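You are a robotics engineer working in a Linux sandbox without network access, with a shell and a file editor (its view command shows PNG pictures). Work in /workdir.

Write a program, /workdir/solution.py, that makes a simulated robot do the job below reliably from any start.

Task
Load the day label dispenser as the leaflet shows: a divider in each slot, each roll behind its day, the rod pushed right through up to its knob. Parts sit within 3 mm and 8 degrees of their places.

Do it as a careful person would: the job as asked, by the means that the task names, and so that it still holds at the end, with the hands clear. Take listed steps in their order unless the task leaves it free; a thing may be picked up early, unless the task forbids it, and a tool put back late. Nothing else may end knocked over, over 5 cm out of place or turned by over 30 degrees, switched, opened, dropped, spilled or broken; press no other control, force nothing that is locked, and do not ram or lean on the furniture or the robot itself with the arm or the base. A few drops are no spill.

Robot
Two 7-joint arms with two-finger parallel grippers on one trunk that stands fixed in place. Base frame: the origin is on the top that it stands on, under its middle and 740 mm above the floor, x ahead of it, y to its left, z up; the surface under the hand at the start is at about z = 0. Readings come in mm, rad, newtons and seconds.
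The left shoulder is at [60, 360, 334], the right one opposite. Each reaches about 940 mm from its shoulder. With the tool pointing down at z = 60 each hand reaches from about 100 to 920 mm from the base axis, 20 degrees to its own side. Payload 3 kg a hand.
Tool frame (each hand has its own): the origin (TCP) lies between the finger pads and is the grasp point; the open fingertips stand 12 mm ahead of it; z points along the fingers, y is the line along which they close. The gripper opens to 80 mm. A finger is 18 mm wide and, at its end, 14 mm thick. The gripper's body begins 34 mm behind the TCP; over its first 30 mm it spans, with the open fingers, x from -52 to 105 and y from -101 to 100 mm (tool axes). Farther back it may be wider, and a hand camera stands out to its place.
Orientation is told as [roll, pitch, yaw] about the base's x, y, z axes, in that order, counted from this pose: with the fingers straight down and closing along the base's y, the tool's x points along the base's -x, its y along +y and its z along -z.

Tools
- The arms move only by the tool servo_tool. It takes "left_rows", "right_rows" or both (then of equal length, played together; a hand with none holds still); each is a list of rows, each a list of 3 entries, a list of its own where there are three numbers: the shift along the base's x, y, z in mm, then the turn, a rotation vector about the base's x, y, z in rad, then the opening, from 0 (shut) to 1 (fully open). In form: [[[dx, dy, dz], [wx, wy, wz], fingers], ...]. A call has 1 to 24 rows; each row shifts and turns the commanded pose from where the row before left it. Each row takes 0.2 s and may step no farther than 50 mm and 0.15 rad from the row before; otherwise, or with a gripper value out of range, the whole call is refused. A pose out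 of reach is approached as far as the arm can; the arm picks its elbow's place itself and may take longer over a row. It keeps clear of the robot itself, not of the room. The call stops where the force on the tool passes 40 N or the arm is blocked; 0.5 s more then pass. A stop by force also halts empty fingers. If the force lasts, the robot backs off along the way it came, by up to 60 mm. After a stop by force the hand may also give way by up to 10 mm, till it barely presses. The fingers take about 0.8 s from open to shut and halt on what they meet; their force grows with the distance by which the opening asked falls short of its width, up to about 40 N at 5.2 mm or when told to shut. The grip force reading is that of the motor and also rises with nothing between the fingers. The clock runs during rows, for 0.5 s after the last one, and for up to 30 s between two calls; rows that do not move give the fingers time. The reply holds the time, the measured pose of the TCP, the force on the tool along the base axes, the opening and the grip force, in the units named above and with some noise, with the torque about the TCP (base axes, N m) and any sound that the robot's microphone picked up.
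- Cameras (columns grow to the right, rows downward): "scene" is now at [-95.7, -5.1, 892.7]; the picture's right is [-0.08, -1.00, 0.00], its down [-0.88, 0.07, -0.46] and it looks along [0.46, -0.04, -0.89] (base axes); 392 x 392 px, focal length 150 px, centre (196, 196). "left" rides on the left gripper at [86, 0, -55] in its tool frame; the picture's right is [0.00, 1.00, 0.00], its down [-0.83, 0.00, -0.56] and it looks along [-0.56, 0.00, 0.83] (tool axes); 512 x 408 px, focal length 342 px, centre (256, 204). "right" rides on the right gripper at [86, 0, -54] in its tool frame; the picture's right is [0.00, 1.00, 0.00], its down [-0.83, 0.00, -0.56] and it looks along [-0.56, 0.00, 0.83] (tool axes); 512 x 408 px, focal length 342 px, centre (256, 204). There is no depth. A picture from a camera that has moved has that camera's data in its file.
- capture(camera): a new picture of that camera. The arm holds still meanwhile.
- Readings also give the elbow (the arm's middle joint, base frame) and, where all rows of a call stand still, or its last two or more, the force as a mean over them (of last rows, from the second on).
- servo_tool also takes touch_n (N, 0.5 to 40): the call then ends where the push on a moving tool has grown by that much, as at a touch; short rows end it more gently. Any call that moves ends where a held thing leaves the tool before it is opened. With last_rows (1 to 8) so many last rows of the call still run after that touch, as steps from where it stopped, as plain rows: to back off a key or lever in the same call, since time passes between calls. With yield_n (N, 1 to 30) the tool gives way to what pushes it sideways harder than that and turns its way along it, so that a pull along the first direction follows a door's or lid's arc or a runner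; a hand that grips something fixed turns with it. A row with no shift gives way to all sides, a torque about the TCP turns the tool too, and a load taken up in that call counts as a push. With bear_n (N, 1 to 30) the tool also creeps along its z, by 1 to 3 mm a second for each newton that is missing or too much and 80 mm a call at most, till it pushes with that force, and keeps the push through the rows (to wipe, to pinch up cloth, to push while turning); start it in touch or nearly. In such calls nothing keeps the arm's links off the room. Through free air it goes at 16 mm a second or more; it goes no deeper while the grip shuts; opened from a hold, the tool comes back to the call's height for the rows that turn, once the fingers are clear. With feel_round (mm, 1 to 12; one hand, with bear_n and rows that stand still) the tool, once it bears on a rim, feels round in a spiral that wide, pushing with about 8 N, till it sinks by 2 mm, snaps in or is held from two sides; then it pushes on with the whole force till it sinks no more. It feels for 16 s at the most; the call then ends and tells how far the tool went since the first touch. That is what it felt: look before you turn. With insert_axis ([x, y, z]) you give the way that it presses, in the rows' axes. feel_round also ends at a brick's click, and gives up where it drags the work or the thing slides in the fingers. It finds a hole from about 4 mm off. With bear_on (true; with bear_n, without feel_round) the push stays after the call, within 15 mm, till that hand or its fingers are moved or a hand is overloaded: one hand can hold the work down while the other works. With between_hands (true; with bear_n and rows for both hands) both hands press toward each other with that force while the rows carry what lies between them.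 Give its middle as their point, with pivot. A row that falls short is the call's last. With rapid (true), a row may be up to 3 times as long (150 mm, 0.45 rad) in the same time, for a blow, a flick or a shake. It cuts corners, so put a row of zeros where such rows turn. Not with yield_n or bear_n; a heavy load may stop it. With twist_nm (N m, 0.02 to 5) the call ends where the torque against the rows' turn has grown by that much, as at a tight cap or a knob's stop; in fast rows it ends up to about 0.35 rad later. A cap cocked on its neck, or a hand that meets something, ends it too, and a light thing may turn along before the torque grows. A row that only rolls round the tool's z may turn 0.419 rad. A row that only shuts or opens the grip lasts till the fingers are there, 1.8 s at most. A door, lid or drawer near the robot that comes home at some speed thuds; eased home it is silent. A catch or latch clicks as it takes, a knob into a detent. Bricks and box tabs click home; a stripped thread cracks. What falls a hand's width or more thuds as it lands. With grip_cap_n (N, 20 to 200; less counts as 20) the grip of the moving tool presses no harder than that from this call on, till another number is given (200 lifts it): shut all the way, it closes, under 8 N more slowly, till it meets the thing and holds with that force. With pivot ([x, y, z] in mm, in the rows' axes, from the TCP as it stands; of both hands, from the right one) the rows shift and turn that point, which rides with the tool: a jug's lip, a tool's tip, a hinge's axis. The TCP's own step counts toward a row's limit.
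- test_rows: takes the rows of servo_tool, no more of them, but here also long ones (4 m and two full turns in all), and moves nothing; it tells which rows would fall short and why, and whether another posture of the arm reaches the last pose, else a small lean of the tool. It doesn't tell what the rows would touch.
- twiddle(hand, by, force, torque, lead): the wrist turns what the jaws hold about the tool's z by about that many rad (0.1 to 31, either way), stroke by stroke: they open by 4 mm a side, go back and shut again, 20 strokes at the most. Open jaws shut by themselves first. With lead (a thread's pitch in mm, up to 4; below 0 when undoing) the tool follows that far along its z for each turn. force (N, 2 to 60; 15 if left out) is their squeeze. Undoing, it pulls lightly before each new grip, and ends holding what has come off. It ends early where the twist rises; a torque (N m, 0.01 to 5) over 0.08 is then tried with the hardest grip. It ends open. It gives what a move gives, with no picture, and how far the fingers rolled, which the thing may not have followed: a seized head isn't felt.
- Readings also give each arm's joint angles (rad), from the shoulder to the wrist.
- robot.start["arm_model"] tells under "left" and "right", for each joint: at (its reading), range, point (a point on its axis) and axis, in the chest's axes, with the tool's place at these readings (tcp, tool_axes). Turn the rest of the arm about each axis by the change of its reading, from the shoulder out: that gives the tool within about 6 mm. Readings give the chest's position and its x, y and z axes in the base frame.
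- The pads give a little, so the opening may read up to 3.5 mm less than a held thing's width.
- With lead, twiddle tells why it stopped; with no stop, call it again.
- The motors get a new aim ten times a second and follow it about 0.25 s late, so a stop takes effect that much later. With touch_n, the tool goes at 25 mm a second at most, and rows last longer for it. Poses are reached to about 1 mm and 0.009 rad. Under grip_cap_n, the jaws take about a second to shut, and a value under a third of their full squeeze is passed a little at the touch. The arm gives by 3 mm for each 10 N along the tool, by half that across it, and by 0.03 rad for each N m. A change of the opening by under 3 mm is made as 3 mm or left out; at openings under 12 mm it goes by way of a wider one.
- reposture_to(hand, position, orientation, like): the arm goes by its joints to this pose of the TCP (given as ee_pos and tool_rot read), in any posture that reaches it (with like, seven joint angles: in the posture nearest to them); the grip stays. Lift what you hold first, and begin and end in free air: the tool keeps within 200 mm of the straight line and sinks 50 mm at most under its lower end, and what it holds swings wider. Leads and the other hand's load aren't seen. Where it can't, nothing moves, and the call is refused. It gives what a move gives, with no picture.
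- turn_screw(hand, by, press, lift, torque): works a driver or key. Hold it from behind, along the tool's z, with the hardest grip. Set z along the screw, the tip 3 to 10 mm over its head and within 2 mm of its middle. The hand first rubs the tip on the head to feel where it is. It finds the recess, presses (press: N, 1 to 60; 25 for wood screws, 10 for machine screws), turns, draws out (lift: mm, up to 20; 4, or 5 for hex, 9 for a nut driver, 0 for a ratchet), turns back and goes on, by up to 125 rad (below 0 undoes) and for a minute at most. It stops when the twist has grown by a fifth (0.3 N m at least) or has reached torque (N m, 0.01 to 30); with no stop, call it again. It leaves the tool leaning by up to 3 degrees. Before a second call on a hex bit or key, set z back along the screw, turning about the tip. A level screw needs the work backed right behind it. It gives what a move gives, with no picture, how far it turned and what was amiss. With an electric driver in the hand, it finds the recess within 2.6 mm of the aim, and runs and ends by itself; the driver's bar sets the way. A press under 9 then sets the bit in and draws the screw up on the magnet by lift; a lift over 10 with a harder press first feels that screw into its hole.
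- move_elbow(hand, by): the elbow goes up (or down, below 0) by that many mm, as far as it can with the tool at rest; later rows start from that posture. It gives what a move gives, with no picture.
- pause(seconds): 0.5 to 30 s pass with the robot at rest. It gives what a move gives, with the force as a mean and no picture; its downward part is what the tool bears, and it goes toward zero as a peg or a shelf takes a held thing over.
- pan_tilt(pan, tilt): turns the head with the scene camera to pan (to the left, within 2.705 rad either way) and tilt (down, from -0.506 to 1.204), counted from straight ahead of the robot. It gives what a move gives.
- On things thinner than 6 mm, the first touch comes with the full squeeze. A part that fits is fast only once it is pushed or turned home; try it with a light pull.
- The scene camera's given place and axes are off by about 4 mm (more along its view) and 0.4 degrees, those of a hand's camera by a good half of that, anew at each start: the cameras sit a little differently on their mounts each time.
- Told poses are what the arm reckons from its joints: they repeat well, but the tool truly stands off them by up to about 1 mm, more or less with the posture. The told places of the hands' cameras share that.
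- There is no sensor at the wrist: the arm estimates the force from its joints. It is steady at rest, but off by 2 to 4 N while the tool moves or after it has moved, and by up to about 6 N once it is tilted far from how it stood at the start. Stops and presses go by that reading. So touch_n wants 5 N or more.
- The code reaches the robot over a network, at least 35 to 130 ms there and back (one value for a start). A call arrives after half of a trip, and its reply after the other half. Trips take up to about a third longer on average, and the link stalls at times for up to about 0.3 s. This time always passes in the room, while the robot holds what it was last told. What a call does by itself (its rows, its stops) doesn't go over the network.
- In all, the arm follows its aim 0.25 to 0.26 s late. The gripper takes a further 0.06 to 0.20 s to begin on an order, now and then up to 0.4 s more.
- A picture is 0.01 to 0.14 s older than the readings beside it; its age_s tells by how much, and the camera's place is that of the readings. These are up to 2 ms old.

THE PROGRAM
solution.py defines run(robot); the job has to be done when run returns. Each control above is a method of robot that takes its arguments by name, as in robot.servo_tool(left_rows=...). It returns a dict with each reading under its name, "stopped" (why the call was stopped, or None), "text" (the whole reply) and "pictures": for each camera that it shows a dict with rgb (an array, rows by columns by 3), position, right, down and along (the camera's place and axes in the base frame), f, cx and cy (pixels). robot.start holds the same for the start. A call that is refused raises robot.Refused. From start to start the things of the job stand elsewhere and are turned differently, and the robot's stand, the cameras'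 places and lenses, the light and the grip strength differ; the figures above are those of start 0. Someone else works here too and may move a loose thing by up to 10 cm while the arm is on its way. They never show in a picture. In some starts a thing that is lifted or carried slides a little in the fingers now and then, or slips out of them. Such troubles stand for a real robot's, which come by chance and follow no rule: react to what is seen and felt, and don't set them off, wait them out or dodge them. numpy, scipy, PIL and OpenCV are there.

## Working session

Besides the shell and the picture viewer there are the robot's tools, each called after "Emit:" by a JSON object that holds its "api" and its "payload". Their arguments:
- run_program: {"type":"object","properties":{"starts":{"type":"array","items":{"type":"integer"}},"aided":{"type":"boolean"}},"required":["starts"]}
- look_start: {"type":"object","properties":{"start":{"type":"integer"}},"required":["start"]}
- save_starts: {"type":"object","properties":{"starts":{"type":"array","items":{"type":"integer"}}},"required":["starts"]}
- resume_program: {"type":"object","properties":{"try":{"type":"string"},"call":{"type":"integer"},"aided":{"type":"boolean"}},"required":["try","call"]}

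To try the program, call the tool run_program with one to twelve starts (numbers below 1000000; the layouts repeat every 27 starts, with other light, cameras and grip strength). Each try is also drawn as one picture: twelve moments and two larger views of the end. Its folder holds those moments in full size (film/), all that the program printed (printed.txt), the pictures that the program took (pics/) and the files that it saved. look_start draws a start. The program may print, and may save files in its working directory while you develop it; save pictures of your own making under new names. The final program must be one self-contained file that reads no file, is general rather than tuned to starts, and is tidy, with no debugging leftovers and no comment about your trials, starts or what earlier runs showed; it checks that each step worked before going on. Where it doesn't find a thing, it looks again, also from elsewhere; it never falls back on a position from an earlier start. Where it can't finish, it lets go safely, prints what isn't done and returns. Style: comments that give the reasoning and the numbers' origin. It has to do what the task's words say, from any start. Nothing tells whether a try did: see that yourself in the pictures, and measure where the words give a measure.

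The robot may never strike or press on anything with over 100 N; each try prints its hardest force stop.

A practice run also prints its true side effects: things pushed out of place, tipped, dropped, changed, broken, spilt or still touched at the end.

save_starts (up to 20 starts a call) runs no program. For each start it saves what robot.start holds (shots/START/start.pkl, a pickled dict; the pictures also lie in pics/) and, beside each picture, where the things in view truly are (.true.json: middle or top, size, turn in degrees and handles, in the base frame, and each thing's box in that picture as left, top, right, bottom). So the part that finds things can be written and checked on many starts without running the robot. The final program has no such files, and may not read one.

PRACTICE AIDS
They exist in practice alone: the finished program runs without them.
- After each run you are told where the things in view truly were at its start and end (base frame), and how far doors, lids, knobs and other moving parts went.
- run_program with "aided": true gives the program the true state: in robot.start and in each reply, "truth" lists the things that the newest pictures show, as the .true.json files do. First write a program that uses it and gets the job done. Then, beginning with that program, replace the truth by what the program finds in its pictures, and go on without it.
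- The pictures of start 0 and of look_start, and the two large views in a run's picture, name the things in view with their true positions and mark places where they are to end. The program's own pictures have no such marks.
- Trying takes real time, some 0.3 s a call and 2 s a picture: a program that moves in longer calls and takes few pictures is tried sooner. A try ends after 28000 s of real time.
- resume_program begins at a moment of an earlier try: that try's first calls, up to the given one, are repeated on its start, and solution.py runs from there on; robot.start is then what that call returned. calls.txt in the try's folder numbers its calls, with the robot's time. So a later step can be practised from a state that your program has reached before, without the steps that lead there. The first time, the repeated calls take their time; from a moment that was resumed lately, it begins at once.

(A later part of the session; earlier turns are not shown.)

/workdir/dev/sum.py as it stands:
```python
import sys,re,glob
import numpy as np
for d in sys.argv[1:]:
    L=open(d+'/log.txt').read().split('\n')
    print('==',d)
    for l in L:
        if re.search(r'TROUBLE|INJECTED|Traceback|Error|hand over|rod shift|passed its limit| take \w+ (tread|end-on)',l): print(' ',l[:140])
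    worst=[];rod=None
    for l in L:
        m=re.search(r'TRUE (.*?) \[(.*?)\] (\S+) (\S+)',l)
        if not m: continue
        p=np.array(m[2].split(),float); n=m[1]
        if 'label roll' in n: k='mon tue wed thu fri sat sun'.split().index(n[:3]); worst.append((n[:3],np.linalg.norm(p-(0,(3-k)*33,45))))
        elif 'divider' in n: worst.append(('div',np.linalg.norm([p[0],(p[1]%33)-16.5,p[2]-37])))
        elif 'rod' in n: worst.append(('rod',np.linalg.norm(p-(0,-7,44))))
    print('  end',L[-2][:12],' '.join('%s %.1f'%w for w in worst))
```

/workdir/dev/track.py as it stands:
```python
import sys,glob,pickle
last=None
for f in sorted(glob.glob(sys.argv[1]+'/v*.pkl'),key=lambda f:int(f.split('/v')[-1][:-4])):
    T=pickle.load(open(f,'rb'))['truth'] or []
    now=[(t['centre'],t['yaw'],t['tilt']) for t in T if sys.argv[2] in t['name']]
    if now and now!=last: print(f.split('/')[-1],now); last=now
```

Emit:
{"api": "run_program", "payload": {"starts": [108,109,111,113,117,120,122,124,128,130], "aided": true}}

```text
start 108: the program ran to its end; ended at 1349 s after 1362 calls; force stops 0; side effects: none; picture: runs/031_start108/film.png
truly, at the start (base frame, mm): day label dispenser middle [375.0, -80.0, 33.0], turned -88.0 degrees; monday label roll middle [351.0, 199.0, 31.0], turned -90.0 degrees; tuesday label roll middle [226.0, 187.0, 31.0], turned -90.0 degrees; wednesday label roll middle [225.0, 303.0, 31.0], turned -90.0 degrees; thursday label roll middle [351.0, 137.0, 31.0], turned -90.0 degrees; friday label roll middle [226.0, 245.0, 31.0], turned -90.0 degrees; saturday label roll middle [351.0, 261.0, 31.0], turned -90.0 degrees; sunday label roll middle [226.0, 129.0, 31.0], turned -90.0 degrees; roll divider middle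 [232.0, -295.0, 36.0], turned -90.0 degrees; roll divider middle [232.0, -345.0, 36.0], turned -90.0 degrees; roll divider middle [232.0, -395.0, 36.0], turned -90.0 degrees; roll divider middle [347.0, -395.0, 36.0], turned -90.0 degrees; dispenser rod middle [327.0, -470.0, 18.0], turned 180.0 degrees; day label leaflet middle [597.0, -90.0, 133.0], turned -90.0 degrees; black divider tray middle [327.0, -395.0, 10.0], turned -90.0 degrees; white roll tray middle [321.0, 216.0, 6.0], turned -90.0 degrees
truly, at the end (base frame, mm): day label dispenser middle [375.0, -80.0, 33.0], turned -88.0 degrees; monday label roll middle [351.0, 199.0, 31.0], turned -90.0 degrees; tuesday label roll middle [226.0, 187.0, 31.0], turned -90.0 degrees; wednesday label roll middle [225.0, 303.0, 31.0], turned -90.0 degrees; thursday label roll middle [351.0, 137.0, 31.0], turned -90.0 degrees; friday label roll middle [226.0, 245.0, 31.0], turned -90.0 degrees; saturday label roll middle [351.0, 261.0, 31.0], turned -90.0 degrees; sunday label roll middle [226.0, 129.0, 31.0], turned -90.0 degrees; dispenser rod middle [327.0, -470.0, 18.0], turned 180.0 degrees; black divider tray middle [327.0, -395.0, 10.0], turned -90.0 degrees; white roll tray middle [321.0, 216.0, 6.0], turned -90.0 degrees
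Trouble: the divider doesn't go into its slot.
Trouble: the divider doesn't go into its slot.
Trouble: the divider doesn't go into its slot.
Trouble: the divider is nowhere to be seen.
Trouble: the divider is nowhere to be seen.
Trouble: the fingers missed the part.
Trouble: the divider is nowhere to be seen.
Trouble: the divider is nowhere to be seen.
Trouble: the divider is nowhere to be seen.
Trouble: the divider is nowhere to be seen.
Trouble: the fingers missed the part.
Trouble: the divider is nowhere to be seen.
Trouble: the divider is nowhere to be seen.
Trouble: the divider is nowhere to be seen.
Trouble: the left hand didn't get where it was sent.
Giving up: a step failed time after time. Not in place: divider 6, Monday roll, Tuesday roll, Wednesday roll, Thursday roll, Friday roll, Saturday roll, Sunday roll, rod.

start 109: the program ran to its end; ended at 601 s after 511 calls; force stops 1, the hardest at 40 N; side effects: none; picture: runs/031_start109/film.png
truly, at the start (base frame, mm): day label dispenser middle [333.0, -83.0, 33.0], turned -99.0 degrees; monday label roll middle [357.0, 198.0, 31.0], turned -90.0 degrees; tuesday label roll middle [232.0, 186.0, 31.0], turned -90.0 degrees; wednesday label roll middle [232.0, 302.0, 31.0], turned -90.0 degrees; thursday label roll middle [357.0, 136.0, 31.0], turned -90.0 degrees; friday label roll middle [232.0, 244.0, 31.0], turned -90.0 degrees; saturday label roll middle [357.0, 260.0, 31.0], turned -90.0 degrees; sunday label roll middle [232.0, 128.0, 31.0], turned -90.0 degrees; roll divider middle [232.0, -295.0, 36.0], turned -90.0 degrees; roll divider middle [232.0, -345.0, 36.0], turned -90.0 degrees; roll divider middle [232.0, -395.0, 36.0], turned -90.0 degrees; roll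 divider middle [347.0, -295.0, 36.0], turned -90.0 degrees; roll divider middle [347.0, -345.0, 36.0], turned -90.0 degrees; roll divider middle [347.0, -395.0, 36.0], turned -90.0 degrees; dispenser rod middle [327.0, -470.0, 18.0], turned -180.0 degrees; day label leaflet middle [597.0, -90.0, 133.0], turned -90.0 degrees
truly, at the end (base frame, mm): day label dispenser middle [333.0, -83.0, 33.0], turned -99.0 degrees; monday label roll middle [359.0, 13.0, 45.0], turned -99.0 degrees; tuesday label roll middle [351.0, -19.0, 45.0], turned -100.0 degrees; wednesday label roll middle [348.0, -52.0, 45.0], turned -100.0 degrees; thursday label roll middle [341.0, -85.0, 45.0], turned -100.0 degrees; friday label roll middle [337.0, -117.0, 45.0], turned -100.0 degrees; saturday label roll middle [333.0, -150.0, 45.0], turned -99.0 degrees; sunday label roll middle [326.0, -182.0, 45.0], turned -99.0 degrees; roll divider middle [344.0, -68.0, 37.0], turned -99.0 degrees; roll divider middle [339.0, -101.0, 37.0], turned -99.0 degrees; roll divider middle [333.0, -133.0, 37.0], turned -99.0 degrees; roll divider middle [329.0, -166.0, 37.0], turned -99.0 degrees; dispenser rod middle [341.0, -91.0, 44.0], turned -99.0 degrees; black divider tray middle [327.0, -395.0, 10.0], turned -90.0 degrees; white roll tray middle [327.0, 215.0, 6.0], turned -90.0 degrees
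The dispenser is loaded.

start 111: the program ran to its end; ended at 661 s after 511 calls; force stops 0; side effects: none; picture: runs/031_start111/film.png
truly, at the start (base frame, mm): day label dispenser middle [324.0, -90.0, 33.0], turned -72.0 degrees; monday label roll middle [357.0, 198.0, 31.0], turned -90.0 degrees; tuesday label roll middle [232.0, 186.0, 31.0], turned -90.0 degrees; wednesday label roll middle [232.0, 302.0, 31.0], turned -90.0 degrees; thursday label roll middle [357.0, 136.0, 31.0], turned -90.0 degrees; friday label roll middle [232.0, 244.0, 31.0], turned -90.0 degrees; saturday label roll middle [357.0, 260.0, 31.0], turned -90.0 degrees; sunday label roll middle [232.0, 128.0, 31.0], turned -90.0 degrees; roll divider middle [232.0, -345.0, 36.0], turned -90.0 degrees; roll divider middle [232.0, -395.0, 36.0], turned -90.0 degrees; roll divider middle [347.0, -345.0, 36.0], turned -90.0 degrees; roll divider middle [347.0, -395.0, 36.0], turned -90.0 degrees; dispenser rod middle [327.0, -470.0, 18.0], turned 180.0 degrees; day label leaflet middle [597.0, -90.0, 133.0], turned -90.0 degrees; black divider tray middle [327.0, -395.0, 10.0], turned -90.0 degrees; white roll tray middle [327.0, 215.0, 6.0], turned -90.0 degrees
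truly, at the end (base frame, mm): day label dispenser middle [324.0, -90.0, 33.0], turned -72.0 degrees; monday label roll middle [302.0, 6.0, 45.0], turned -72.0 degrees; tuesday label roll middle [310.0, -25.0, 45.0], turned 108.0 degrees; wednesday label roll middle [321.0, -57.0, 45.0], turned -71.0 degrees; thursday label roll middle [330.0, -89.0, 45.0], turned -72.0 degrees; friday label roll middle [343.0, -119.0, 45.0], turned -72.0 degrees; saturday label roll middle [352.0, -150.0, 45.0], turned -72.0 degrees; sunday label roll middle [365.0, -181.0, 45.0], turned -72.0 degrees; roll divider middle [337.0, -104.0, 37.0], turned -72.0 degrees; roll divider middle [347.0, -135.0, 37.0], turned -72.0 degrees; roll divider middle [357.0, -166.0, 37.0], turned -72.0 degrees; roll divider middle [327.0, -72.0, 37.0], turned -72.0 degrees; dispenser rod middle [334.0, -94.0, 44.0], turned -72.0 degrees; black divider tray middle [327.0, -393.0, 10.0], turned -90.0 degrees; white roll tray middle [327.0, 215.0, 6.0], turned -90.0 degrees
The dispenser is loaded.

start 113: the program ran to its end; ended at 618 s after 521 calls; force stops 0; side effects: none; picture: runs/031_start113/film.png
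truly, at the start (base frame, mm): day label dispenser middle [321.0, -80.0, 33.0], turned -94.0 degrees; monday label roll middle [357.0, 198.0, 31.0], turned -90.0 degrees; tuesday label roll middle [232.0, 186.0, 31.0], turned -90.0 degrees; wednesday label roll middle [232.0, 302.0, 31.0], turned -90.0 degrees; thursday label roll middle [357.0, 136.0, 31.0], turned -90.0 degrees; friday label roll middle [232.0, 244.0, 31.0], turned -90.0 degrees; saturday label roll middle [357.0, 260.0, 31.0], turned -90.0 degrees; sunday label roll middle [232.0, 128.0, 31.0], turned -90.0 degrees; roll divider middle [232.0, -295.0, 36.0], turned -90.0 degrees; roll divider middle [232.0, -345.0, 36.0], turned -90.0 degrees; roll divider middle [232.0, -395.0, 36.0], turned -90.0 degrees; roll divider middle [347.0, -295.0, 36.0], turned -90.0 degrees; roll divider middle [347.0, -345.0, 36.0], turned -90.0 degrees; roll divider middle [347.0, -395.0, 36.0], turned -90.0 degrees; dispenser rod middle [323.0, -432.0, 13.0], turned -177.0 degrees; day label leaflet middle [597.0, -90.0, 133.0], turned -90.0 degrees
truly, at the end (base frame, mm): day label dispenser middle [321.0, -80.0, 33.0], turned -94.0 degrees; monday label roll middle [338.0, 18.0, 45.0], turned -94.0 degrees; tuesday label roll middle [336.0, -14.0, 45.0], turned 87.0 degrees; wednesday label roll middle [334.0, -48.0, 45.0], turned -94.0 degrees; thursday label roll middle [332.0, -82.0, 45.0], turned -93.0 degrees; friday label roll middle [329.0, -113.0, 45.0], turned -94.0 degrees; saturday label roll middle [325.0, -146.0, 45.0], turned -94.0 degrees; sunday label roll middle [325.0, -179.0, 45.0], turned -94.0 degrees; roll divider middle [329.0, -97.0, 37.0], turned -94.0 degrees; roll divider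 middle [326.0, -129.0, 37.0], turned -94.0 degrees; roll divider middle [324.0, -162.0, 37.0], turned -94.0 degrees; roll divider middle [331.0, -64.0, 37.0], turned -94.0 degrees; dispenser rod middle [330.0, -87.0, 44.0], turned -93.0 degrees; black divider tray middle [327.0, -397.0, 10.0], turned -90.0 degrees; white roll tray middle [327.0, 215.0, 6.0], turned -90.0 degrees
The dispenser is loaded.

start 117: the program ran to its end; ended at 651 s after 536 calls; force stops 0; side effects: none; picture: runs/031_start117/film.png
truly, at the start (base frame, mm): day label dispenser middle [377.0, -100.0, 33.0], turned -98.0 degrees; monday label roll middle [357.0, 198.0, 31.0], turned -90.0 degrees; tuesday label roll middle [232.0, 186.0, 31.0], turned -90.0 degrees; wednesday label roll middle [232.0, 302.0, 31.0], turned -90.0 degrees; thursday label roll middle [357.0, 136.0, 31.0], turned -90.0 degrees; friday label roll middle [232.0, 244.0, 31.0], turned -90.0 degrees; saturday label roll middle [357.0, 260.0, 31.0], turned -90.0 degrees; sunday label roll middle [232.0, 128.0, 31.0], turned -90.0 degrees; roll divider middle [232.0, -295.0, 36.0], turned -90.0 degrees; roll divider middle [232.0, -345.0, 36.0], turned -90.0 degrees; roll divider middle [232.0, -395.0, 36.0], turned -90.0 degrees; roll divider middle [347.0, -295.0, 36.0], turned -90.0 degrees; roll divider middle [347.0, -345.0, 36.0], turned -90.0 degrees; roll divider middle [347.0, -395.0, 36.0], turned -90.0 degrees; dispenser rod middle [265.0, -518.0, 17.0], turned 43.0 degrees; day label leaflet middle [597.0, -90.0, 133.0], turned -90.0 degrees
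truly, at the end (base frame, mm): day label dispenser middle [377.0, -100.0, 33.0], turned -98.0 degrees; monday label roll middle [400.0, -3.0, 45.0], turned -98.0 degrees; tuesday label roll middle [395.0, -35.0, 45.0], turned 82.0 degrees; wednesday label roll middle [390.0, -68.0, 45.0], turned -97.0 degrees; thursday label roll middle [387.0, -101.0, 45.0], turned -98.0 degrees; friday label roll middle [383.0, -133.0, 45.0], turned -98.0 degrees; saturday label roll middle [377.0, -167.0, 45.0], turned -98.0 degrees; sunday label roll middle [373.0, -199.0, 45.0], turned -98.0 degrees; roll divider middle [387.0, -84.0, 37.0], turned -98.0 degrees; roll divider middle [383.0, -117.0, 37.0], turned -98.0 degrees; roll divider middle [375.0, -182.0, 37.0], turned -98.0 degrees; roll divider middle [378.0, -150.0, 37.0], turned -97.0 degrees; dispenser rod middle [385.0, -108.0, 44.0], turned -97.0 degrees; black divider tray middle [327.0, -394.0, 10.0], turned -90.0 degrees; white roll tray middle [327.0, 215.0, 6.0], turned -90.0 degrees
Trouble: the part slipped out of the fingers.
The dispenser is loaded.

start 120: the program ran to its end; ended at 589 s after 500 calls; force stops 0; side effects: none; picture: runs/031_start120/film.png
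truly, at the start (base frame, mm): day label dispenser middle [360.0, -76.0, 33.0], turned -88.0 degrees; monday label roll middle [357.0, 198.0, 31.0], turned -90.0 degrees; tuesday label roll middle [232.0, 186.0, 31.0], turned -90.0 degrees; wednesday label roll middle [232.0, 302.0, 31.0], turned -90.0 degrees; thursday label roll middle [357.0, 136.0, 31.0], turned -90.0 degrees; friday label roll middle [232.0, 244.0, 31.0], turned -90.0 degrees; saturday label roll middle [357.0, 260.0, 31.0], turned -90.0 degrees; sunday label roll middle [232.0, 128.0, 31.0], turned -90.0 degrees; roll divider middle [232.0, -295.0, 36.0], turned -90.0 degrees; roll divider middle [232.0, -345.0, 36.0], turned -90.0 degrees; roll divider middle [347.0, -295.0, 36.0], turned -90.0 degrees; roll divider middle [347.0, -345.0, 36.0], turned -90.0 degrees; roll divider middle [347.0, -395.0, 36.0], turned -90.0 degrees; dispenser rod middle [327.0, -470.0, 18.0], turned -180.0 degrees; black divider tray middle [327.0, -395.0, 10.0], turned -90.0 degrees; day label leaflet middle [597.0, -90.0, 133.0], turned -90.0 degrees
truly, at the end (base frame, mm): day label dispenser middle [360.0, -76.0, 33.0], turned -88.0 degrees; monday label roll middle [366.0, 24.0, 45.0], turned -89.0 degrees; tuesday label roll middle [366.0, -9.0, 45.0], turned -88.0 degrees; wednesday label roll middle [367.0, -43.0, 45.0], turned -89.0 degrees; thursday label roll middle [370.0, -76.0, 45.0], turned -88.0 degrees; friday label roll middle [370.0, -109.0, 45.0], turned -89.0 degrees; saturday label roll middle [369.0, -142.0, 45.0], turned -89.0 degrees; sunday label roll middle [372.0, -175.0, 45.0], turned -88.0 degrees; roll divider middle [368.0, -59.0, 37.0], turned -88.0 degrees; roll divider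 middle [370.0, -125.0, 37.0], turned -88.0 degrees; roll divider middle [371.0, -158.0, 37.0], turned -88.0 degrees; roll divider middle [369.0, -92.0, 37.0], turned -88.0 degrees; dispenser rod middle [369.0, -83.0, 44.0], turned -88.0 degrees; black divider tray middle [327.0, -395.0, 10.0], turned -90.0 degrees; white roll tray middle [327.0, 215.0, 6.0], turned -90.0 degrees
The dispenser is loaded.

start 122: the program ran to its end; ended at 696 s after 567 calls; force stops 0; side effects: none; picture: runs/031_start122/film.png
truly, at the start (base frame, mm): day label dispenser middle [330.0, -98.0, 33.0], turned -82.0 degrees; monday label roll middle [357.0, 198.0, 31.0], turned -90.0 degrees; tuesday label roll middle [232.0, 186.0, 31.0], turned -90.0 degrees; wednesday label roll middle [232.0, 302.0, 31.0], turned -90.0 degrees; thursday label roll middle [357.0, 136.0, 31.0], turned -90.0 degrees; friday label roll middle [232.0, 244.0, 31.0], turned -90.0 degrees; saturday label roll middle [357.0, 260.0, 31.0], turned -90.0 degrees; sunday label roll middle [232.0, 128.0, 31.0], turned -90.0 degrees; roll divider middle [232.0, -295.0, 36.0], turned -90.0 degrees; roll divider middle [232.0, -345.0, 36.0], turned -90.0 degrees; roll divider middle [347.0, -345.0, 36.0], turned -90.0 degrees; dispenser rod middle [243.0, -517.0, 17.0], turned 15.0 degrees; black divider tray middle [327.0, -395.0, 10.0], turned -90.0 degrees; day label leaflet middle [597.0, -90.0, 133.0], turned -90.0 degrees; white roll tray middle [327.0, 215.0, 6.0], turned -90.0 degrees
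truly, at the end (base frame, mm): day label dispenser middle [330.0, -98.0, 33.0], turned -82.0 degrees; monday label roll middle [325.0, 1.0, 45.0], turned -82.0 degrees; tuesday label roll middle [328.0, -32.0, 45.0], turned -82.0 degrees; wednesday label roll middle [335.0, -64.0, 45.0], turned -82.0 degrees; thursday label roll middle [338.0, -97.0, 45.0], turned -82.0 degrees; friday label roll middle [343.0, -129.0, 45.0], turned -82.0 degrees; saturday label roll middle [346.0, -162.0, 45.0], turned -82.0 degrees; sunday label roll middle [352.0, -195.0, 45.0], turned -82.0 degrees; roll divider middle [345.0, -145.0, 37.0], turned -82.0 degrees; roll divider middle [335.0, -80.0, 37.0], turned -82.0 degrees; roll divider middle [349.0, -178.0, 37.0], turned -82.0 degrees; roll divider middle [340.0, -113.0, 37.0], turned -82.0 degrees; dispenser rod middle [339.0, -104.0, 44.0], turned -82.0 degrees; black divider tray middle [327.0, -395.0, 10.0], turned -90.0 degrees; white roll tray middle [327.0, 215.0, 6.0], turned -90.0 degrees
Trouble: the part slipped out of the fingers.
Trouble: the fingers missed the part.
The dispenser is loaded.

start 124: the program ran to its end; ended at 608 s after 495 calls; force stops 1, the hardest at 40 N; side effects: none; picture: runs/031_start124/film.png
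truly, at the start (base frame, mm): day label dispenser middle [373.0, -83.0, 33.0], turned -87.0 degrees; monday label roll middle [357.0, 198.0, 31.0], turned -90.0 degrees; tuesday label roll middle [232.0, 186.0, 31.0], turned -90.0 degrees; wednesday label roll middle [232.0, 302.0, 31.0], turned -90.0 degrees; thursday label roll middle [357.0, 136.0, 31.0], turned -90.0 degrees; friday label roll middle [232.0, 244.0, 31.0], turned -90.0 degrees; saturday label roll middle [357.0, 260.0, 31.0], turned -90.0 degrees; sunday label roll middle [232.0, 128.0, 31.0], turned -90.0 degrees; roll divider middle [232.0, -295.0, 36.0], turned -90.0 degrees; roll divider middle [232.0, -345.0, 36.0], turned -90.0 degrees; roll divider middle [232.0, -395.0, 36.0], turned -90.0 degrees; roll divider middle [347.0, -295.0, 36.0], turned -90.0 degrees; roll divider middle [347.0, -345.0, 36.0], turned -90.0 degrees; roll divider middle [347.0, -395.0, 36.0], turned -90.0 degrees; dispenser rod middle [327.0, -470.0, 18.0], turned 180.0 degrees; day label leaflet middle [597.0, -90.0, 133.0], turned -90.0 degrees
truly, at the end (base frame, mm): day label dispenser middle [373.0, -83.0, 33.0], turned -87.0 degrees; monday label roll middle [374.0, 17.0, 45.0], turned -87.0 degrees; tuesday label roll middle [378.0, -17.0, 45.0], turned 93.0 degrees; wednesday label roll middle [377.0, -51.0, 45.0], turned -87.0 degrees; thursday label roll middle [383.0, -83.0, 45.0], turned -87.0 degrees; friday label roll middle [383.0, -116.0, 45.0], turned -87.0 degrees; saturday label roll middle [385.0, -148.0, 45.0], turned -87.0 degrees; sunday label roll middle [388.0, -181.0, 45.0], turned -87.0 degrees; roll divider middle [381.0, -66.0, 37.0], turned -87.0 degrees; roll divider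 middle [382.0, -99.0, 37.0], turned -87.0 degrees; roll divider middle [386.0, -165.0, 37.0], turned -87.0 degrees; roll divider middle [384.0, -132.0, 37.0], turned -87.0 degrees; dispenser rod middle [381.0, -90.0, 44.0], turned -87.0 degrees; black divider tray middle [327.0, -393.0, 10.0], turned -90.0 degrees; white roll tray middle [327.0, 215.0, 6.0], turned -90.0 degrees
The dispenser is loaded.

start 128: the program ran to its end; ended at 1442 s after 1381 calls; force stops 0; side effects: none; picture: runs/031_start128/film.png
truly, at the start (base frame, mm): day label dispenser middle [355.0, -89.0, 33.0], turned -107.0 degrees; monday label roll middle [357.0, 198.0, 31.0], turned -90.0 degrees; tuesday label roll middle [232.0, 186.0, 31.0], turned -90.0 degrees; wednesday label roll middle [232.0, 302.0, 31.0], turned -90.0 degrees; thursday label roll middle [357.0, 136.0, 31.0], turned -90.0 degrees; friday label roll middle [232.0, 244.0, 31.0], turned -90.0 degrees; saturday label roll middle [357.0, 260.0, 31.0], turned -90.0 degrees; sunday label roll middle [232.0, 128.0, 31.0], turned -90.0 degrees; roll divider middle [232.0, -295.0, 36.0], turned -90.0 degrees; roll divider middle [232.0, -345.0, 36.0], turned -90.0 degrees; roll divider middle [232.0, -395.0, 36.0], turned -90.0 degrees; roll divider middle [347.0, -295.0, 36.0], turned -90.0 degrees; roll divider middle [347.0, -345.0, 36.0], turned -90.0 degrees; roll divider middle [347.0, -395.0, 36.0], turned -90.0 degrees; dispenser rod middle [336.0, -532.0, 17.0], turned -162.0 degrees; day label leaflet middle [597.0, -90.0, 133.0], turned -90.0 degrees
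truly, at the end (base frame, mm): day label dispenser middle [354.0, -89.0, 33.0], turned -107.0 degrees; monday label roll middle [357.0, 198.0, 31.0], turned -90.0 degrees; tuesday label roll middle [232.0, 186.0, 31.0], turned -90.0 degrees; wednesday label roll middle [232.0, 302.0, 31.0], turned -90.0 degrees; thursday label roll middle [357.0, 136.0, 31.0], turned -90.0 degrees; friday label roll middle [232.0, 244.0, 31.0], turned -90.0 degrees; saturday label roll middle [357.0, 260.0, 31.0], turned -90.0 degrees; sunday label roll middle [232.0, 128.0, 31.0], turned -90.0 degrees; roll divider middle [367.0, -76.0, 37.0], turned -107.0 degrees; roll divider middle [376.0, -44.0, 37.0], turned -107.0 degrees; roll divider middle [257.0, -60.0, 32.0], turned -107.0 degrees; roll divider middle [348.0, -139.0, 37.0], turned -107.0 degrees; roll divider middle [386.0, -13.0, 37.0], turned -107.0 degrees; roll divider middle [357.0, -107.0, 37.0], turned -107.0 degrees; dispenser rod middle [336.0, -532.0, 17.0], turned -162.0 degrees; black divider tray middle [327.0, -395.0, 10.0], turned -90.0 degrees
Trouble: the divider doesn't go into its slot.
Trouble: the divider doesn't go into its slot.
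Trouble: the divider doesn't go into its slot.
Trouble: the fingers missed the part.
Trouble: the divider is nowhere to be seen.
Trouble: the divider is nowhere to be seen.
Trouble: the divider is nowhere to be seen.
Trouble: the divider is nowhere to be seen.
Trouble: the fingers missed the part.
Trouble: the fingers missed the part.
Trouble: the divider is nowhere to be seen.
Trouble: the divider is nowhere to be seen.
Trouble: the divider is nowhere to be seen.
Trouble: the fingers missed the part.
Trouble: the divider is nowhere to be seen.
Giving up: a step failed time after time. Not in place: divider 6, Monday roll, Tuesday roll, Wednesday roll, Thursday roll, Friday roll, Saturday roll, Sunday roll, rod.

start 130: the program ran to its end; ended at 589 s after 504 calls; force stops 0; side effects: none; picture: runs/031_start130/film.png
truly, at the start (base frame, mm): day label dispenser middle [349.0, -73.0, 33.0], turned -92.0 degrees; monday label roll middle [357.0, 198.0, 31.0], turned -90.0 degrees; tuesday label roll middle [232.0, 186.0, 31.0], turned -90.0 degrees; wednesday label roll middle [232.0, 302.0, 31.0], turned -90.0 degrees; thursday label roll middle [357.0, 136.0, 31.0], turned -90.0 degrees; friday label roll middle [232.0, 244.0, 31.0], turned -90.0 degrees; saturday label roll middle [357.0, 260.0, 31.0], turned -90.0 degrees; sunday label roll middle [232.0, 128.0, 31.0], turned -90.0 degrees; roll divider middle [232.0, -295.0, 36.0], turned -90.0 degrees; roll divider middle [232.0, -345.0, 36.0], turned -90.0 degrees; roll divider middle [232.0, -395.0, 36.0], turned -90.0 degrees; roll divider middle [347.0, -295.0, 36.0], turned -90.0 degrees; roll divider middle [347.0, -345.0, 36.0], turned -90.0 degrees; roll divider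 middle [347.0, -395.0, 36.0], turned -90.0 degrees; dispenser rod middle [327.0, -470.0, 18.0], turned 180.0 degrees; day label leaflet middle [597.0, -90.0, 133.0], turned -90.0 degrees
truly, at the end (base frame, mm): day label dispenser middle [349.0, -73.0, 33.0], turned -92.0 degrees; monday label roll middle [363.0, 25.0, 45.0], turned -92.0 degrees; tuesday label roll middle [360.0, -7.0, 45.0], turned -92.0 degrees; wednesday label roll middle [359.0, -40.0, 45.0], turned -92.0 degrees; thursday label roll middle [356.0, -73.0, 45.0], turned -92.0 degrees; friday label roll middle [358.0, -106.0, 45.0], turned -92.0 degrees; saturday label roll middle [355.0, -140.0, 45.0], turned -92.0 degrees; sunday label roll middle [353.0, -172.0, 45.0], turned -92.0 degrees; roll divider middle [356.0, -123.0, 37.0], turned -92.0 degrees; roll divider middle [359.0, -57.0, 37.0], turned -92.0 degrees; roll divider middle [357.0, -90.0, 37.0], turned -92.0 degrees; roll divider middle [355.0, -155.0, 37.0], turned -92.0 degrees; dispenser rod middle [358.0, -80.0, 44.0], turned -92.0 degrees; black divider tray middle [327.0, -396.0, 10.0], turned -90.0 degrees; white roll tray middle [327.0, 215.0, 6.0], turned -90.0 degrees
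The dispenser is loaded.
```

```bash
cd /workdir; python dev/sum.py runs/031_start1{09,11,13,17,20,22,24,30} | cut -c1-170; for s in 108 128; do echo == $s; grep -v "slot [0-9]\|felt" runs/031_start$s/log.txt | sed 's/(right hand): the force on the tool changed by as much as was asked; the//' | cut -c1-110 | awk '/divider in 4/{f=1} f' | grep -v dispenser | head -24; done
```

```text
== runs/031_start109
  [258 271s]    ! ['stopped in row 1 (right hand): the force on the tool passed its limit at 40 N (the reading'] [-0.1, -1.0, 2.2] [351.7, -52
  end [511 601s]   mon 1.8 tue 1.1 wed 1.1 thu 1.0 fri 0.4 sat 1.6 sun 0.3 div 0.7 div 0.4 div 0.7 div 0.4 div 1.1 div 0.1 rod 0.4
== runs/031_start111
  [205 233s] take left tread <[234.55 186.    36.43] [ 119.22 -119.27  -15.76]> 5.81
  end [511 661s]   mon 0.9 tue 2.1 wed 1.7 thu 3.0 fri 0.5 sat 0.9 sun 2.0 div 1.2 div 1.0 div 1.6 div 1.0 div 0.2 div 0.6 rod 0.6
== runs/031_start113
  [213 227s] take left tread <[234.99 185.66  36.57] [ 119.2  -119.28  -15.76]> 5.70
  end [521 618s]   mon 1.2 tue 1.7 wed 1.8 thu 2.5 fri 1.5 sat 0.5 sun 2.1 div 0.3 div 1.7 div 1.1 div 0.9 div 0.4 div 0.2 rod 0.8
== runs/031_start117
  [206 220s] take left tread <[235.14 185.52  36.97] [ 119.04 -119.46  -15.79]> 5.91
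  [381 421s] TROUBLE the part slipped out of the fingers
  end [536 651s]   mon 0.5 tue 0.9 wed 0.7 thu 1.2 fri 2.0 sat 0.5 sun 1.0 div 0.7 div 1.4 div 0.8 div 1.1 div 2.0 div 1.0 rod 0.2
== runs/031_start120
  [202 217s] take left tread <[233.13 186.51  36.61] [-119.13 -119.36   15.77]> 4.97
  end [500 589s]   mon 0.9 tue 0.9 wed 0.9 thu 1.1 fri 0.3 sat 2.2 sun 0.6 div 0.4 div 0.2 div 0.6 div 0.8 div 0.8 div 0.5 rod 0.3
== runs/031_start122
  [245 271s] TROUBLE the part slipped out of the fingers
  [410 448s] TROUBLE the fingers missed the part
  end [567 696s]   mon 0.3 tue 1.7 wed 0.8 thu 0.8 fri 0.6 sat 2.0 sun 0.6 div 1.0 div 1.1 div 1.5 div 1.3 div 0.3 div 1.1 rod 0.8
== runs/031_start124
  [197 219s] take left tread <[235.09 185.69  36.88] [ 119.2  -119.29  -15.77]> 6.27
  [368 410s]    ! ['stopped in row 1 (right hand): the force on the tool passed its limit at 40 N (the reading'] [-0.6, -0.4, 5.1] [295.8, -46
  end [495 608s]   mon 2.8 tue 0.6 wed 3.5 thu 1.2 fri 0.8 sat 0.6 sun 1.0 div 0.6 div 0.1 div 0.7 div 0.2 div 0.3 div 0.5 rod 1.4
== runs/031_start130
  [208 222s] take left tread <[233.06 186.5   36.66] [-119.18 -119.31   15.77]> 5.29
  end [504 589s]   mon 1.8 tue 0.4 wed 0.3 thu 1.9 fri 1.2 sat 0.9 sun 1.4 div 0.8 div 0.3 div 0.5 div 0.4 div 0.4 div 0.8 rod 0.4
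== 108
[288 289s] divider in 4 0 3.72
[310 309s] inspect divider <[191.72 244.78 110.13] [ 24.84 -50.78 102.11]> 0.41
[315 316s]    off right [-2.  -1.   0.9] [0.001 0.002 0.004]
[323 321s] inspect divider None 0.00
[324 321s]    test right hand would fall short: row 4, 5, 6, 7 (row 4: joint 2, 4 at its end (1 is at the shou
[325 321s]    test right hand would fall short: row 5, 6, 7 (row 5: the arm would meet the robot's body; short
[326 321s]    test right hand would fall short: row 4, 5, 6, 7, 8 (row 4: joint 2, 4 at its end (1 is at the s
[327 321s]    test right hand would fall short: row 4, 5, 6, 7, 8 (row 4: joint 4 at its end (1 is at the shou
[333 327s]    test left hand would fall short: row 4, 5, 6, 7 (row 4: the arm would meet the robot's body; sho
[334 327s]    test left hand would fall short: row 6, 7 (row 6: the arm would meet the robot's body; short by 
[335 327s]    test left hand would fall short: row 3, 4, 5, 6, 7 (row 3: the arm would meet the robot's body; 
[336 327s]    test left hand would fall short: row 3, 4, 5, 6, 7, 8 (row 3: the arm would meet the robot's bod
[341 331s] inspect divider None 0.00
[351 339s] inspect divider <[ 448.97 -465.86    4.73] [ -84.89   12.49 -153.2 ]> 0.55
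[360 350s] inspect divider None 0.00
[376 367s] inspect divider None 0.00
[384 373s] inspect divider None 0.00
[389 377s] inspect divider <[ 165.31  230.32 -225.13] [-23.74  19.82 -49.44]> 0.00
[394 382s] inspect divider None 0.00
[394 382s] TROUBLE the divider is nowhere to be seen
[396 384s]    off left [ 1.1 -1.7  0.3] [ 0.006  0.001 -0.002]
[418 404s] inspect divider <[278.39 169.74 115.97] [-37.89  -5.22 -82.75]> 0.31
[432 419s] inspect divider <[207.12 171.83  79.38] [-13.09  -2.62 -90.95]> 0.41
[437 424s] inspect divider <[308.81 281.1  110.84] [ 53.   -17.28   1.78]> 0.31
== 128
[299 316s] divider in 4 0 3.29
[316 332s]    off left [ 1.8 -0.1 -1.3] [-0.002  0.002 -0.004]
[329 346s] inspect divider <[272.29  82.85  31.38] [  -8.93 -122.02   16.96]> 0.62
[336 360s] inspect divider None 0.00
[346 370s] inspect divider <[347.27 334.3   32.  ] [-62.32  -1.08  -7.95]> 0.13
[347 370s]    test left hand would fall short: row 4, 5, 6, 7 (row 4: the arm would meet the robot's body; sho
[348 370s]    test left hand would fall short: row 4, 5, 6 (row 4: the arm would meet the robot's body; short 
[349 370s]    test left hand would fall short: row 3, 4, 5, 6, 7 (row 3: the arm would meet the robot's body; 
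[350 370s]    test left hand would fall short: row 3, 4, 5, 6, 7, 8 (row 3: joint 4 at its end (1 is at the sh
[355 376s] inspect divider None 0.00
[365 387s] inspect divider None 0.00
[370 391s] inspect divider <[ 358.23 -174.02   70.61] [-15.83  -6.    72.6 ]> 0.54
[371 391s] take right faces <[ 355.48 -172.25   82.15] [  86.76 -126.89   46.24]> 15.86
[376 405s] TROUBLE the fingers missed the part
[399 427s] inspect divider <[ 206.13  123.43 -199.78] [ 23.1  -38.51 108.39]> 0.25
[413 442s] inspect divider <[275.92  93.87  25.15] [108.65 -28.74 -77.88]> 0.34
[414 442s]    test left hand would fall short: row 5, 6, 7, 8 (row 5: joint 2, 4 at its end (1 is at the shoul
[415 442s]    test left hand would fall short: row 6, 7, 8 (row 6: the arm would meet the robot's body; short 
[416 442s]    test left hand would fall short: row 5, 6, 7, 8, 9 (row 5: joint 2, 4 at its end (1 is at the sh
[417 442s]    test left hand would fall short: row 4, 5, 6, 7, 8, 9 (row 4: joint 2, 4 at its end (1 is at the
[422 447s] inspect divider None 0.00
[427 451s] inspect divider <[315.31 302.88  95.87] [38.89 -8.86 -0.72]> 0.29
[436 463s] inspect divider <[312.26 124.78  18.71] [-66.92  21.11  22.77]> 0.25
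[443 473s] inspect divider None 0.00
```

```bash
cd /workdir && for s in 108 128; do echo == $s; grep -v "felt" runs/031_start$s/log.txt | sed 's/(right hand): the force on the tool changed by as much as was asked; the//' | cut -c1-100 | grep -v "dispenser\|slot" | awk '/TROUBLE/{exit} {print}' | tail -28; grep "divider in" runs/031_start$s/log.txt | cut -d']' -f2 | tr '\n' ';'; done;  grep -h "divider in" runs/031*/log.txt | awk '{print $(NF-1), int($NF)}' | sort | uniq -c | tr '\n' ';'; grep -h -B3 -A3 "passed its limit" runs/031_start1{09,24}/log.txt | cut -c1-200
```

```text
== 108
[259 258s] held <[ 0.16 -0.02 -0.  ] [ 0.   -0.   -0.13]> 0.94
[261 262s]    ! ['stopped in row 9  '] [-1.2, -1.6, 1.2] [382.5, -97.1, 59.0]
[262 263s]    ! ['stopped in row 1  '] [-0.5, -3.6, 1.9] [383.0, -96.6, 59.0]
[262 263s] divider in 3 0 3.50
[277 274s] inspect divider <[ 346.67 -295.18   46.66] [ 0.    0.   -0.26]> 0.68
[278 274s] take right faces <[ 346.67 -295.18   58.66] [  -0.34 -148.49   -0.1 ]> 9.30
[285 284s] held <[ 0.31 -0.64  0.  ] [ 0.   -0.   -0.23]> 0.94
[287 288s]    ! ['stopped in row 9  '] [-0.5, -2.8, 1.7] [384.3, -129.9, 59.3]
[288 289s]    ! ['stopped in row 1  '] [-0.8, -2.4, 1.1] [384.1, -130.1, 59.3]
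[288 289s] divider in 4 0 3.72
[310 309s] inspect divider <[191.72 244.78 110.13] [ 24.84 -50.78 102.11]> 0.41
[315 316s]    off right [-2.  -1.   0.9] [0.001 0.002 0.004]
[323 321s] inspect divider None 0.00
[324 321s]    test right hand would fall short: row 4, 5, 6, 7 (row 4: joint 2, 4 at its end (1 is a
[325 321s]    test right hand would fall short: row 5, 6, 7 (row 5: the arm would meet the robot's b
[326 321s]    test right hand would fall short: row 4, 5, 6, 7, 8 (row 4: joint 2, 4 at its end (1 i
[327 321s]    test right hand would fall short: row 4, 5, 6, 7, 8 (row 4: joint 4 at its end (1 is a
[333 327s]    test left hand would fall short: row 4, 5, 6, 7 (row 4: the arm would meet the robot's
[334 327s]    test left hand would fall short: row 6, 7 (row 6: the arm would meet the robot's body;
[335 327s]    test left hand would fall short: row 3, 4, 5, 6, 7 (row 3: the arm would meet the robo
[336 327s]    test left hand would fall short: row 3, 4, 5, 6, 7, 8 (row 3: the arm would meet the r
[341 331s] inspect divider None 0.00
[351 339s] inspect divider <[ 448.97 -465.86    4.73] [ -84.89   12.49 -153.2 ]> 0.55
[360 350s] inspect divider None 0.00
[376 367s] inspect divider None 0.00
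[384 373s] inspect divider None 0.00
[389 377s] inspect divider <[ 165.31  230.32 -225.13] [-23.74  19.82 -49.44]> 0.00
[394 382s] inspect divider None 0.00
 divider in 0 0 13.10; divider in 0 0 38.59; divider in 0 0 40.16; divider in 0 0 3.67; divider in 1 0 3.25; divider in 2 0 4.27; divider in 3 0 3.50; divider in 4 0 3.72;== 128
[237 249s]    ! ['stopped in row 2  '] [0.4, -0.9, -0.5] [346.1, -105.9, 85.7]
[240 255s]    ! ['stopped in row 15 '] [0.8, 0.4, 1.1] [241.8, -54.8, 67.6]
[241 256s]    ! ['stopped in row 2  '] [0.4, 0.0, 0.6] [241.9, -54.7, 67.6]
[261 272s] inspect divider <[ 346.5  -394.78   46.11] [ 0.    0.   -0.07]> 0.69
[262 272s] take right faces <[ 346.5  -394.78   58.11] [  -0.09 -148.49   -0.02]> 22.26
[269 283s] held <[ 0.19 -0.49 -0.  ] [-0.   -0.   -0.06]> 0.97
[271 287s]    ! ['stopped in row 9  '] [0.2, 1.0, -0.4] [356.1, -107.2, 58.6]
[272 288s]    ! ['stopped in row 1  '] [1.7, 1.2, 0.9] [356.2, -107.4, 58.6]
[272 288s] divider in 3 0 3.41
[287 300s] inspect divider <[ 346.41 -294.59   46.48] [ 0.    0.   -0.21]> 0.68
[288 300s] take right faces <[ 346.41 -294.59   58.48] [  -0.27 -148.49   -0.08]> 32.89
[295 310s] held <[ 0.68 -0.39  0.  ] [0.   0.   0.47]> 0.98
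[297 313s]    ! ['stopped in row 5  '] [-0.1, -1.3, 0.3] [346.4, -139.3, 83.9]
[298 315s]    ! ['stopped in row 6  '] [0.7, -1.3, -0.3] [346.7, -138.5, 59.2]
[299 316s]    ! ['stopped in row 1  '] [-0.6, -0.9, -1.8] [346.7, -138.6, 59.2]
[299 316s] divider in 4 0 3.29
[316 332s]    off left [ 1.8 -0.1 -1.3] [-0.002  0.002 -0.004]
[329 346s] inspect divider <[272.29  82.85  31.38] [  -8.93 -122.02   16.96]> 0.62
[336 360s] inspect divider None 0.00
[346 370s] inspect divider <[347.27 334.3   32.  ] [-62.32  -1.08  -7.95]> 0.13
[347 370s]    test left hand would fall short: row 4, 5, 6, 7 (row 4: the arm would meet the robot's
[348 370s]    test left hand would fall short: row 4, 5, 6 (row 4: the arm would meet the robot's bo
[349 370s]    test left hand would fall short: row 3, 4, 5, 6, 7 (row 3: the arm would meet the robo
[350 370s]    test left hand would fall short: row 3, 4, 5, 6, 7, 8 (row 3: joint 4 at its end (1 is
[355 376s] inspect divider None 0.00
[365 387s] inspect divider None 0.00
[370 391s] inspect divider <[ 358.23 -174.02   70.61] [-15.83  -6.    72.6 ]> 0.54
[371 391s] take right faces <[ 355.48 -172.25   82.15] [  86.76 -126.89   46.24]> 15.86
 divider in 0 0 3.60; divider in 1 0 2.98; divider in 2 0 3.77; divider in 3 0 14.37; divider in 3 0 22.78; divider in 3 2 19.21; divider in 3 4 19.84; divider in 3 0 19.38; divider in 3 1 18.61; divider in 3 2 18.63; divider in 3 0 3.41; divider in 4 0 3.29;      1 0 13;      1 0 14;      1 0 19;      9 0 2;      1 0 22;      1 0 26;      1 0 27;      4 0 28;      1 0 29;     34 0 3;      1 0 38;      8 0 4;      1 0 40;      1 1 18;      6 1 3;      1 1 4;      1 2 18;      1 2 19;      1 4 19;[255 267s] dispenser <[341.84 -84.53  -0.85] [ 0.    0.   -9.33]> 1.00
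[255 267s] held <[-0.91  0.13  0.67] [0. 0. 0.]> 0.83
[257 270s] roll in 2 0.10 0.87
[258 271s]    ! ['stopped in row 1 (right hand): the force on the tool passed its limit at 40 N (the reading'] [-0.1, -1.0, 2.2] [351.7, -52.3, 83.5]
[261 274s] dispenser <[341.54 -84.51  -1.36] [ 0.    0.   -9.36]> 1.00
[261 274s] bay 2 <[0.64 1.25 0.  ] [0.   0.   0.03]> 0.58 2.25 True
[271 283s] inspect Thursday roll <[357.97 136.2   30.87] [  0.     0.   179.88]> 0.87
--
[363 402s] rod <[ 466.65 -467.91   18.84] [  0.69  -0.69 -89.84]> 7.91 0.56
[365 402s] rod plan <[   0. -172.    0.] [-127.28  127.28   -0.  ]> 0.00
[367 409s] felt 1.33
[368 410s]    ! ['stopped in row 1 (right hand): the force on the tool passed its limit at 40 N (the reading'] [-0.6, -0.4, 5.1] [295.8, -467.9, 18.0]
[373 420s] dispenser <[383.35 -82.04  -1.31] [0.   0.   3.16]> 1.00
[376 422s] dispenser <[382.   -82.28  -0.54] [0.   0.   3.05]> 1.00
[376 422s] held rod <[ 0.98 -0.01  6.  ] [-0. -0. -0.]> <[1.82 0.75 2.31] [-1.07  0.   -0.38]> 0.78
```

```bash
cd /workdir && grep -v "slot" runs/031_start108/log.txt | sed 's/(right hand): the force on the tool changed by as much as was asked; the//' | cut -c1-100 | sed -n 1,26p; echo; grep -v "slot" runs/031_start128/log.txt | sed 's/(right hand): the force on the tool changed by as much as was asked; the//' | cut -c1-100 | awk '/divider in 2/{f=1} f' | sed -n 4,26p; python dev/track.py runs/031_start108 'roll divider' | cut -c1-330 | head -8
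```

```text
[15 17s] inspect divider <[ 231.76 -294.89   46.66] [ 0.    0.   -0.02]> 0.69
[16 17s] take right faces <[ 231.76 -294.89   58.66] [  -0.03 -148.49   -0.01]> 13.57
[18 22s] felt 0.36
[23 28s] dispenser <[382.54 -80.02   0.07] [0.   0.   1.66]> 1.00
[23 28s] held <[0.14 0.1  0.  ] [-0.    0.    0.36]> 0.94
[25 31s]    ! ['stopped in row 8  '] [0.5, -1.6, 1.8] [379.5, 2.6, 69.6]
[26 32s]    ! ['stopped in row 2  '] [-1.1, -2.2, 2.9] [379.6, 2.6, 69.6]
[26 32s] divider in 0 0 13.10
[29 34s] dispenser <[382.23 -80.21  -0.1 ] [0.   0.   1.68]> 1.00
[29 34s] held <[ 0.11 -0.04  0.  ] [ 0.  -0.  -0.2]> 0.52
[31 36s]    ! ['stopped in row 4  '] [0.4, -0.6, 1.2] [373.4, 1.4, 89.7]
[32 38s]    ! ['stopped in row 2  '] [-0.7, -2.1, 1.2] [373.3, 2.1, 89.6]
[35 39s] dispenser <[382.37 -80.25  -0.31] [0.   0.   1.67]> 1.00
[35 39s] held <[-0.01 -0.05  0.  ] [ 0.   -0.   -0.23]> 0.52
[37 42s]    ! ['stopped in row 3  '] [0.5, -1.6, 1.9] [375.0, 2.6, 89.9]
[38 43s]    ! ['stopped in row 2  '] [0.4, -2.0, 1.4] [374.4, 2.5, 89.4]
[41 44s] dispenser <[382.39 -80.19  -0.07] [0.   0.   1.68]> 1.00
[41 44s] held <[0.48 0.36 0.  ] [-0.    0.    1.08]> 0.62
[43 47s]    ! ['stopped in row 3  '] [-0.4, -2.7, 3.5] [374.8, 0.7, 98.0]
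[44 48s]    ! ['stopped in row 3  '] [0.0, -2.3, 2.2] [374.0, 0.9, 97.9]
[47 50s] dispenser <[382.27 -80.29  -0.28] [0.   0.   1.68]> 1.00
[47 50s] held <[-0.66  0.08  0.  ] [-0.   0.   0.4]> 0.64
[49 52s]    ! ['stopped in row 3  '] [-0.1, -2.4, 1.8] [374.2, 1.2, 90.8]
[50 53s]    ! ['stopped in row 2  '] [-0.7, -1.6, 3.6] [374.1, 1.5, 90.8]
[53 55s] dispenser <[382.36 -80.47  -0.15] [0.   0.   1.67]> 1.00
[53 55s] held <[-0.21 -0.05  0.  ] [ 0.   -0.   -0.31]> 0.66

[93 106s] inspect divider <[ 231.42 -394.58   46.25] [ 0.    0.   -0.05]> 0.69
[94 106s] take right faces <[ 231.42 -394.58   58.25] [  -0.07 -148.49   -0.02]> 39.18
[96 112s] felt 1.11
[101 117s] dispenser <[362.63 -90.97  -0.75] [  0.     0.   -16.66]> 1.00
[101 117s] held <[ 0.3  -0.15  0.  ] [-0.   -0.   -0.06]> 0.57
[103 120s]    ! ['stopped in row 8  '] [1.1, -2.0, -0.2] [359.9, -106.6, 69.9]
[104 121s]    ! ['stopped in row 2  '] [0.2, 0.1, 1.0] [359.9, -106.7, 69.9]
[104 121s] divider in 3 0 14.37
[107 123s] dispenser <[362.81 -91.04  -0.68] [  0.     0.   -16.71]> 1.00
[107 123s] held <[-0.16 -0.16  0.  ] [-0.   -0.   -0.46]> 0.68
[109 126s]    ! ['stopped in row 3  '] [0.9, 0.5, -0.9] [353.9, -105.7, 89.7]
[110 127s]    ! ['stopped in row 2  '] [1.7, 1.5, -0.2] [353.9, -105.6, 89.6]
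[113 128s] dispenser <[362.84 -90.95  -0.75] [  0.     0.   -16.68]> 1.00
[113 128s] held <[ 0.05 -0.03  0.  ] [-0.   -0.   -0.24]> 0.67
[115 131s]    ! ['stopped in row 4  '] [0.7, 0.1, -0.5] [353.9, -104.8, 89.6]
[116 132s]    ! ['stopped in row 2  '] [1.2, 0.8, -0.9] [354.0, -104.7, 89.2]
[119 134s] dispenser <[362.97 -91.13  -0.55] [  0.     0.   -16.69]> 1.00
[119 134s] held <[0.73 0.11 0.  ] [0.   0.   0.49]> 0.71
[121 136s]    ! ['stopped in row 4  '] [0.2, 0.0, 0.0] [353.2, -105.8, 88.8]
[122 137s]    ! ['stopped in row 2  '] [0.9, 1.0, 0.1] [353.2, -105.8, 88.7]
[125 139s] dispenser <[362.87 -90.7   -0.54] [  0.     0.   -16.69]> 1.00
[125 139s] held <[ 0.28 -0.12  0.  ] [-0.  -0.  -0.6]> 0.69
[127 142s]    ! ['stopped in row 4  '] [2.0, -0.1, 1.4] [352.8, -104.8, 88.7]
v007.pkl [([232.0, -295.0, 36.0], -90.0, 0), ([232.0, -345.0, 36.0], -90.0, 0), ([232.0, -395.0, 36.0], -90.0, 0), ([347.0, -295.0, 36.0], -90.0, 0), ([347.0, -345.0, 36.0], -90.0, 0), ([347.0, -395.0, 36.0], -90.0, 0)]
v023.pkl [([379.0, 1.0, 112.0], -88.0, 0), ([232.0, -345.0, 36.0], -90.0, 0), ([232.0, -395.0, 36.0], -90.0, 0), ([347.0, -395.0, 36.0], -90.0, 0)]
v029.pkl [([380.0, 2.0, 66.0], -88.0, 0), ([232.0, -345.0, 36.0], -90.0, 0), ([232.0, -395.0, 36.0], -90.0, 0), ([347.0, -395.0, 36.0], -90.0, 0)]
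v035.pkl [([380.0, 1.0, 66.0], -88.0, 0), ([232.0, -345.0, 36.0], -90.0, 0), ([232.0, -395.0, 36.0], -90.0, 0), ([347.0, -395.0, 36.0], -90.0, 0)]
v041.pkl [([381.0, 2.0, 66.0], -88.0, 1), ([232.0, -345.0, 36.0], -90.0, 0), ([232.0, -395.0, 36.0], -90.0, 0), ([347.0, -395.0, 36.0], -90.0, 0)]
v047.pkl [([380.0, 1.0, 66.0], -89.0, 1), ([232.0, -345.0, 36.0], -90.0, 0), ([232.0, -395.0, 36.0], -90.0, 0), ([347.0, -395.0, 36.0], -90.0, 0)]
v053.pkl [([381.0, 1.0, 66.0], -90.0, 0), ([232.0, -345.0, 36.0], -90.0, 0), ([232.0, -395.0, 36.0], -90.0, 0), ([347.0, -395.0, 36.0], -90.0, 0)]
v059.pkl [([380.0, 1.0, 66.0], -90.0, 1), ([232.0, -345.0, 36.0], -90.0, 0), ([232.0, -395.0, 36.0], -90.0, 0), ([347.0, -395.0, 36.0], -90.0, 0)]Traceback (most recent call last):
  File "/workdir/dev/track.py", line 6, in <module>
    if now and now!=last: print(f.split('/')[-1],now); last=now
                          ~~~~~^^^^^^^^^^^^^^^^^^^^^^
BrokenPipeError: [Errno 32] Broken pipe
```

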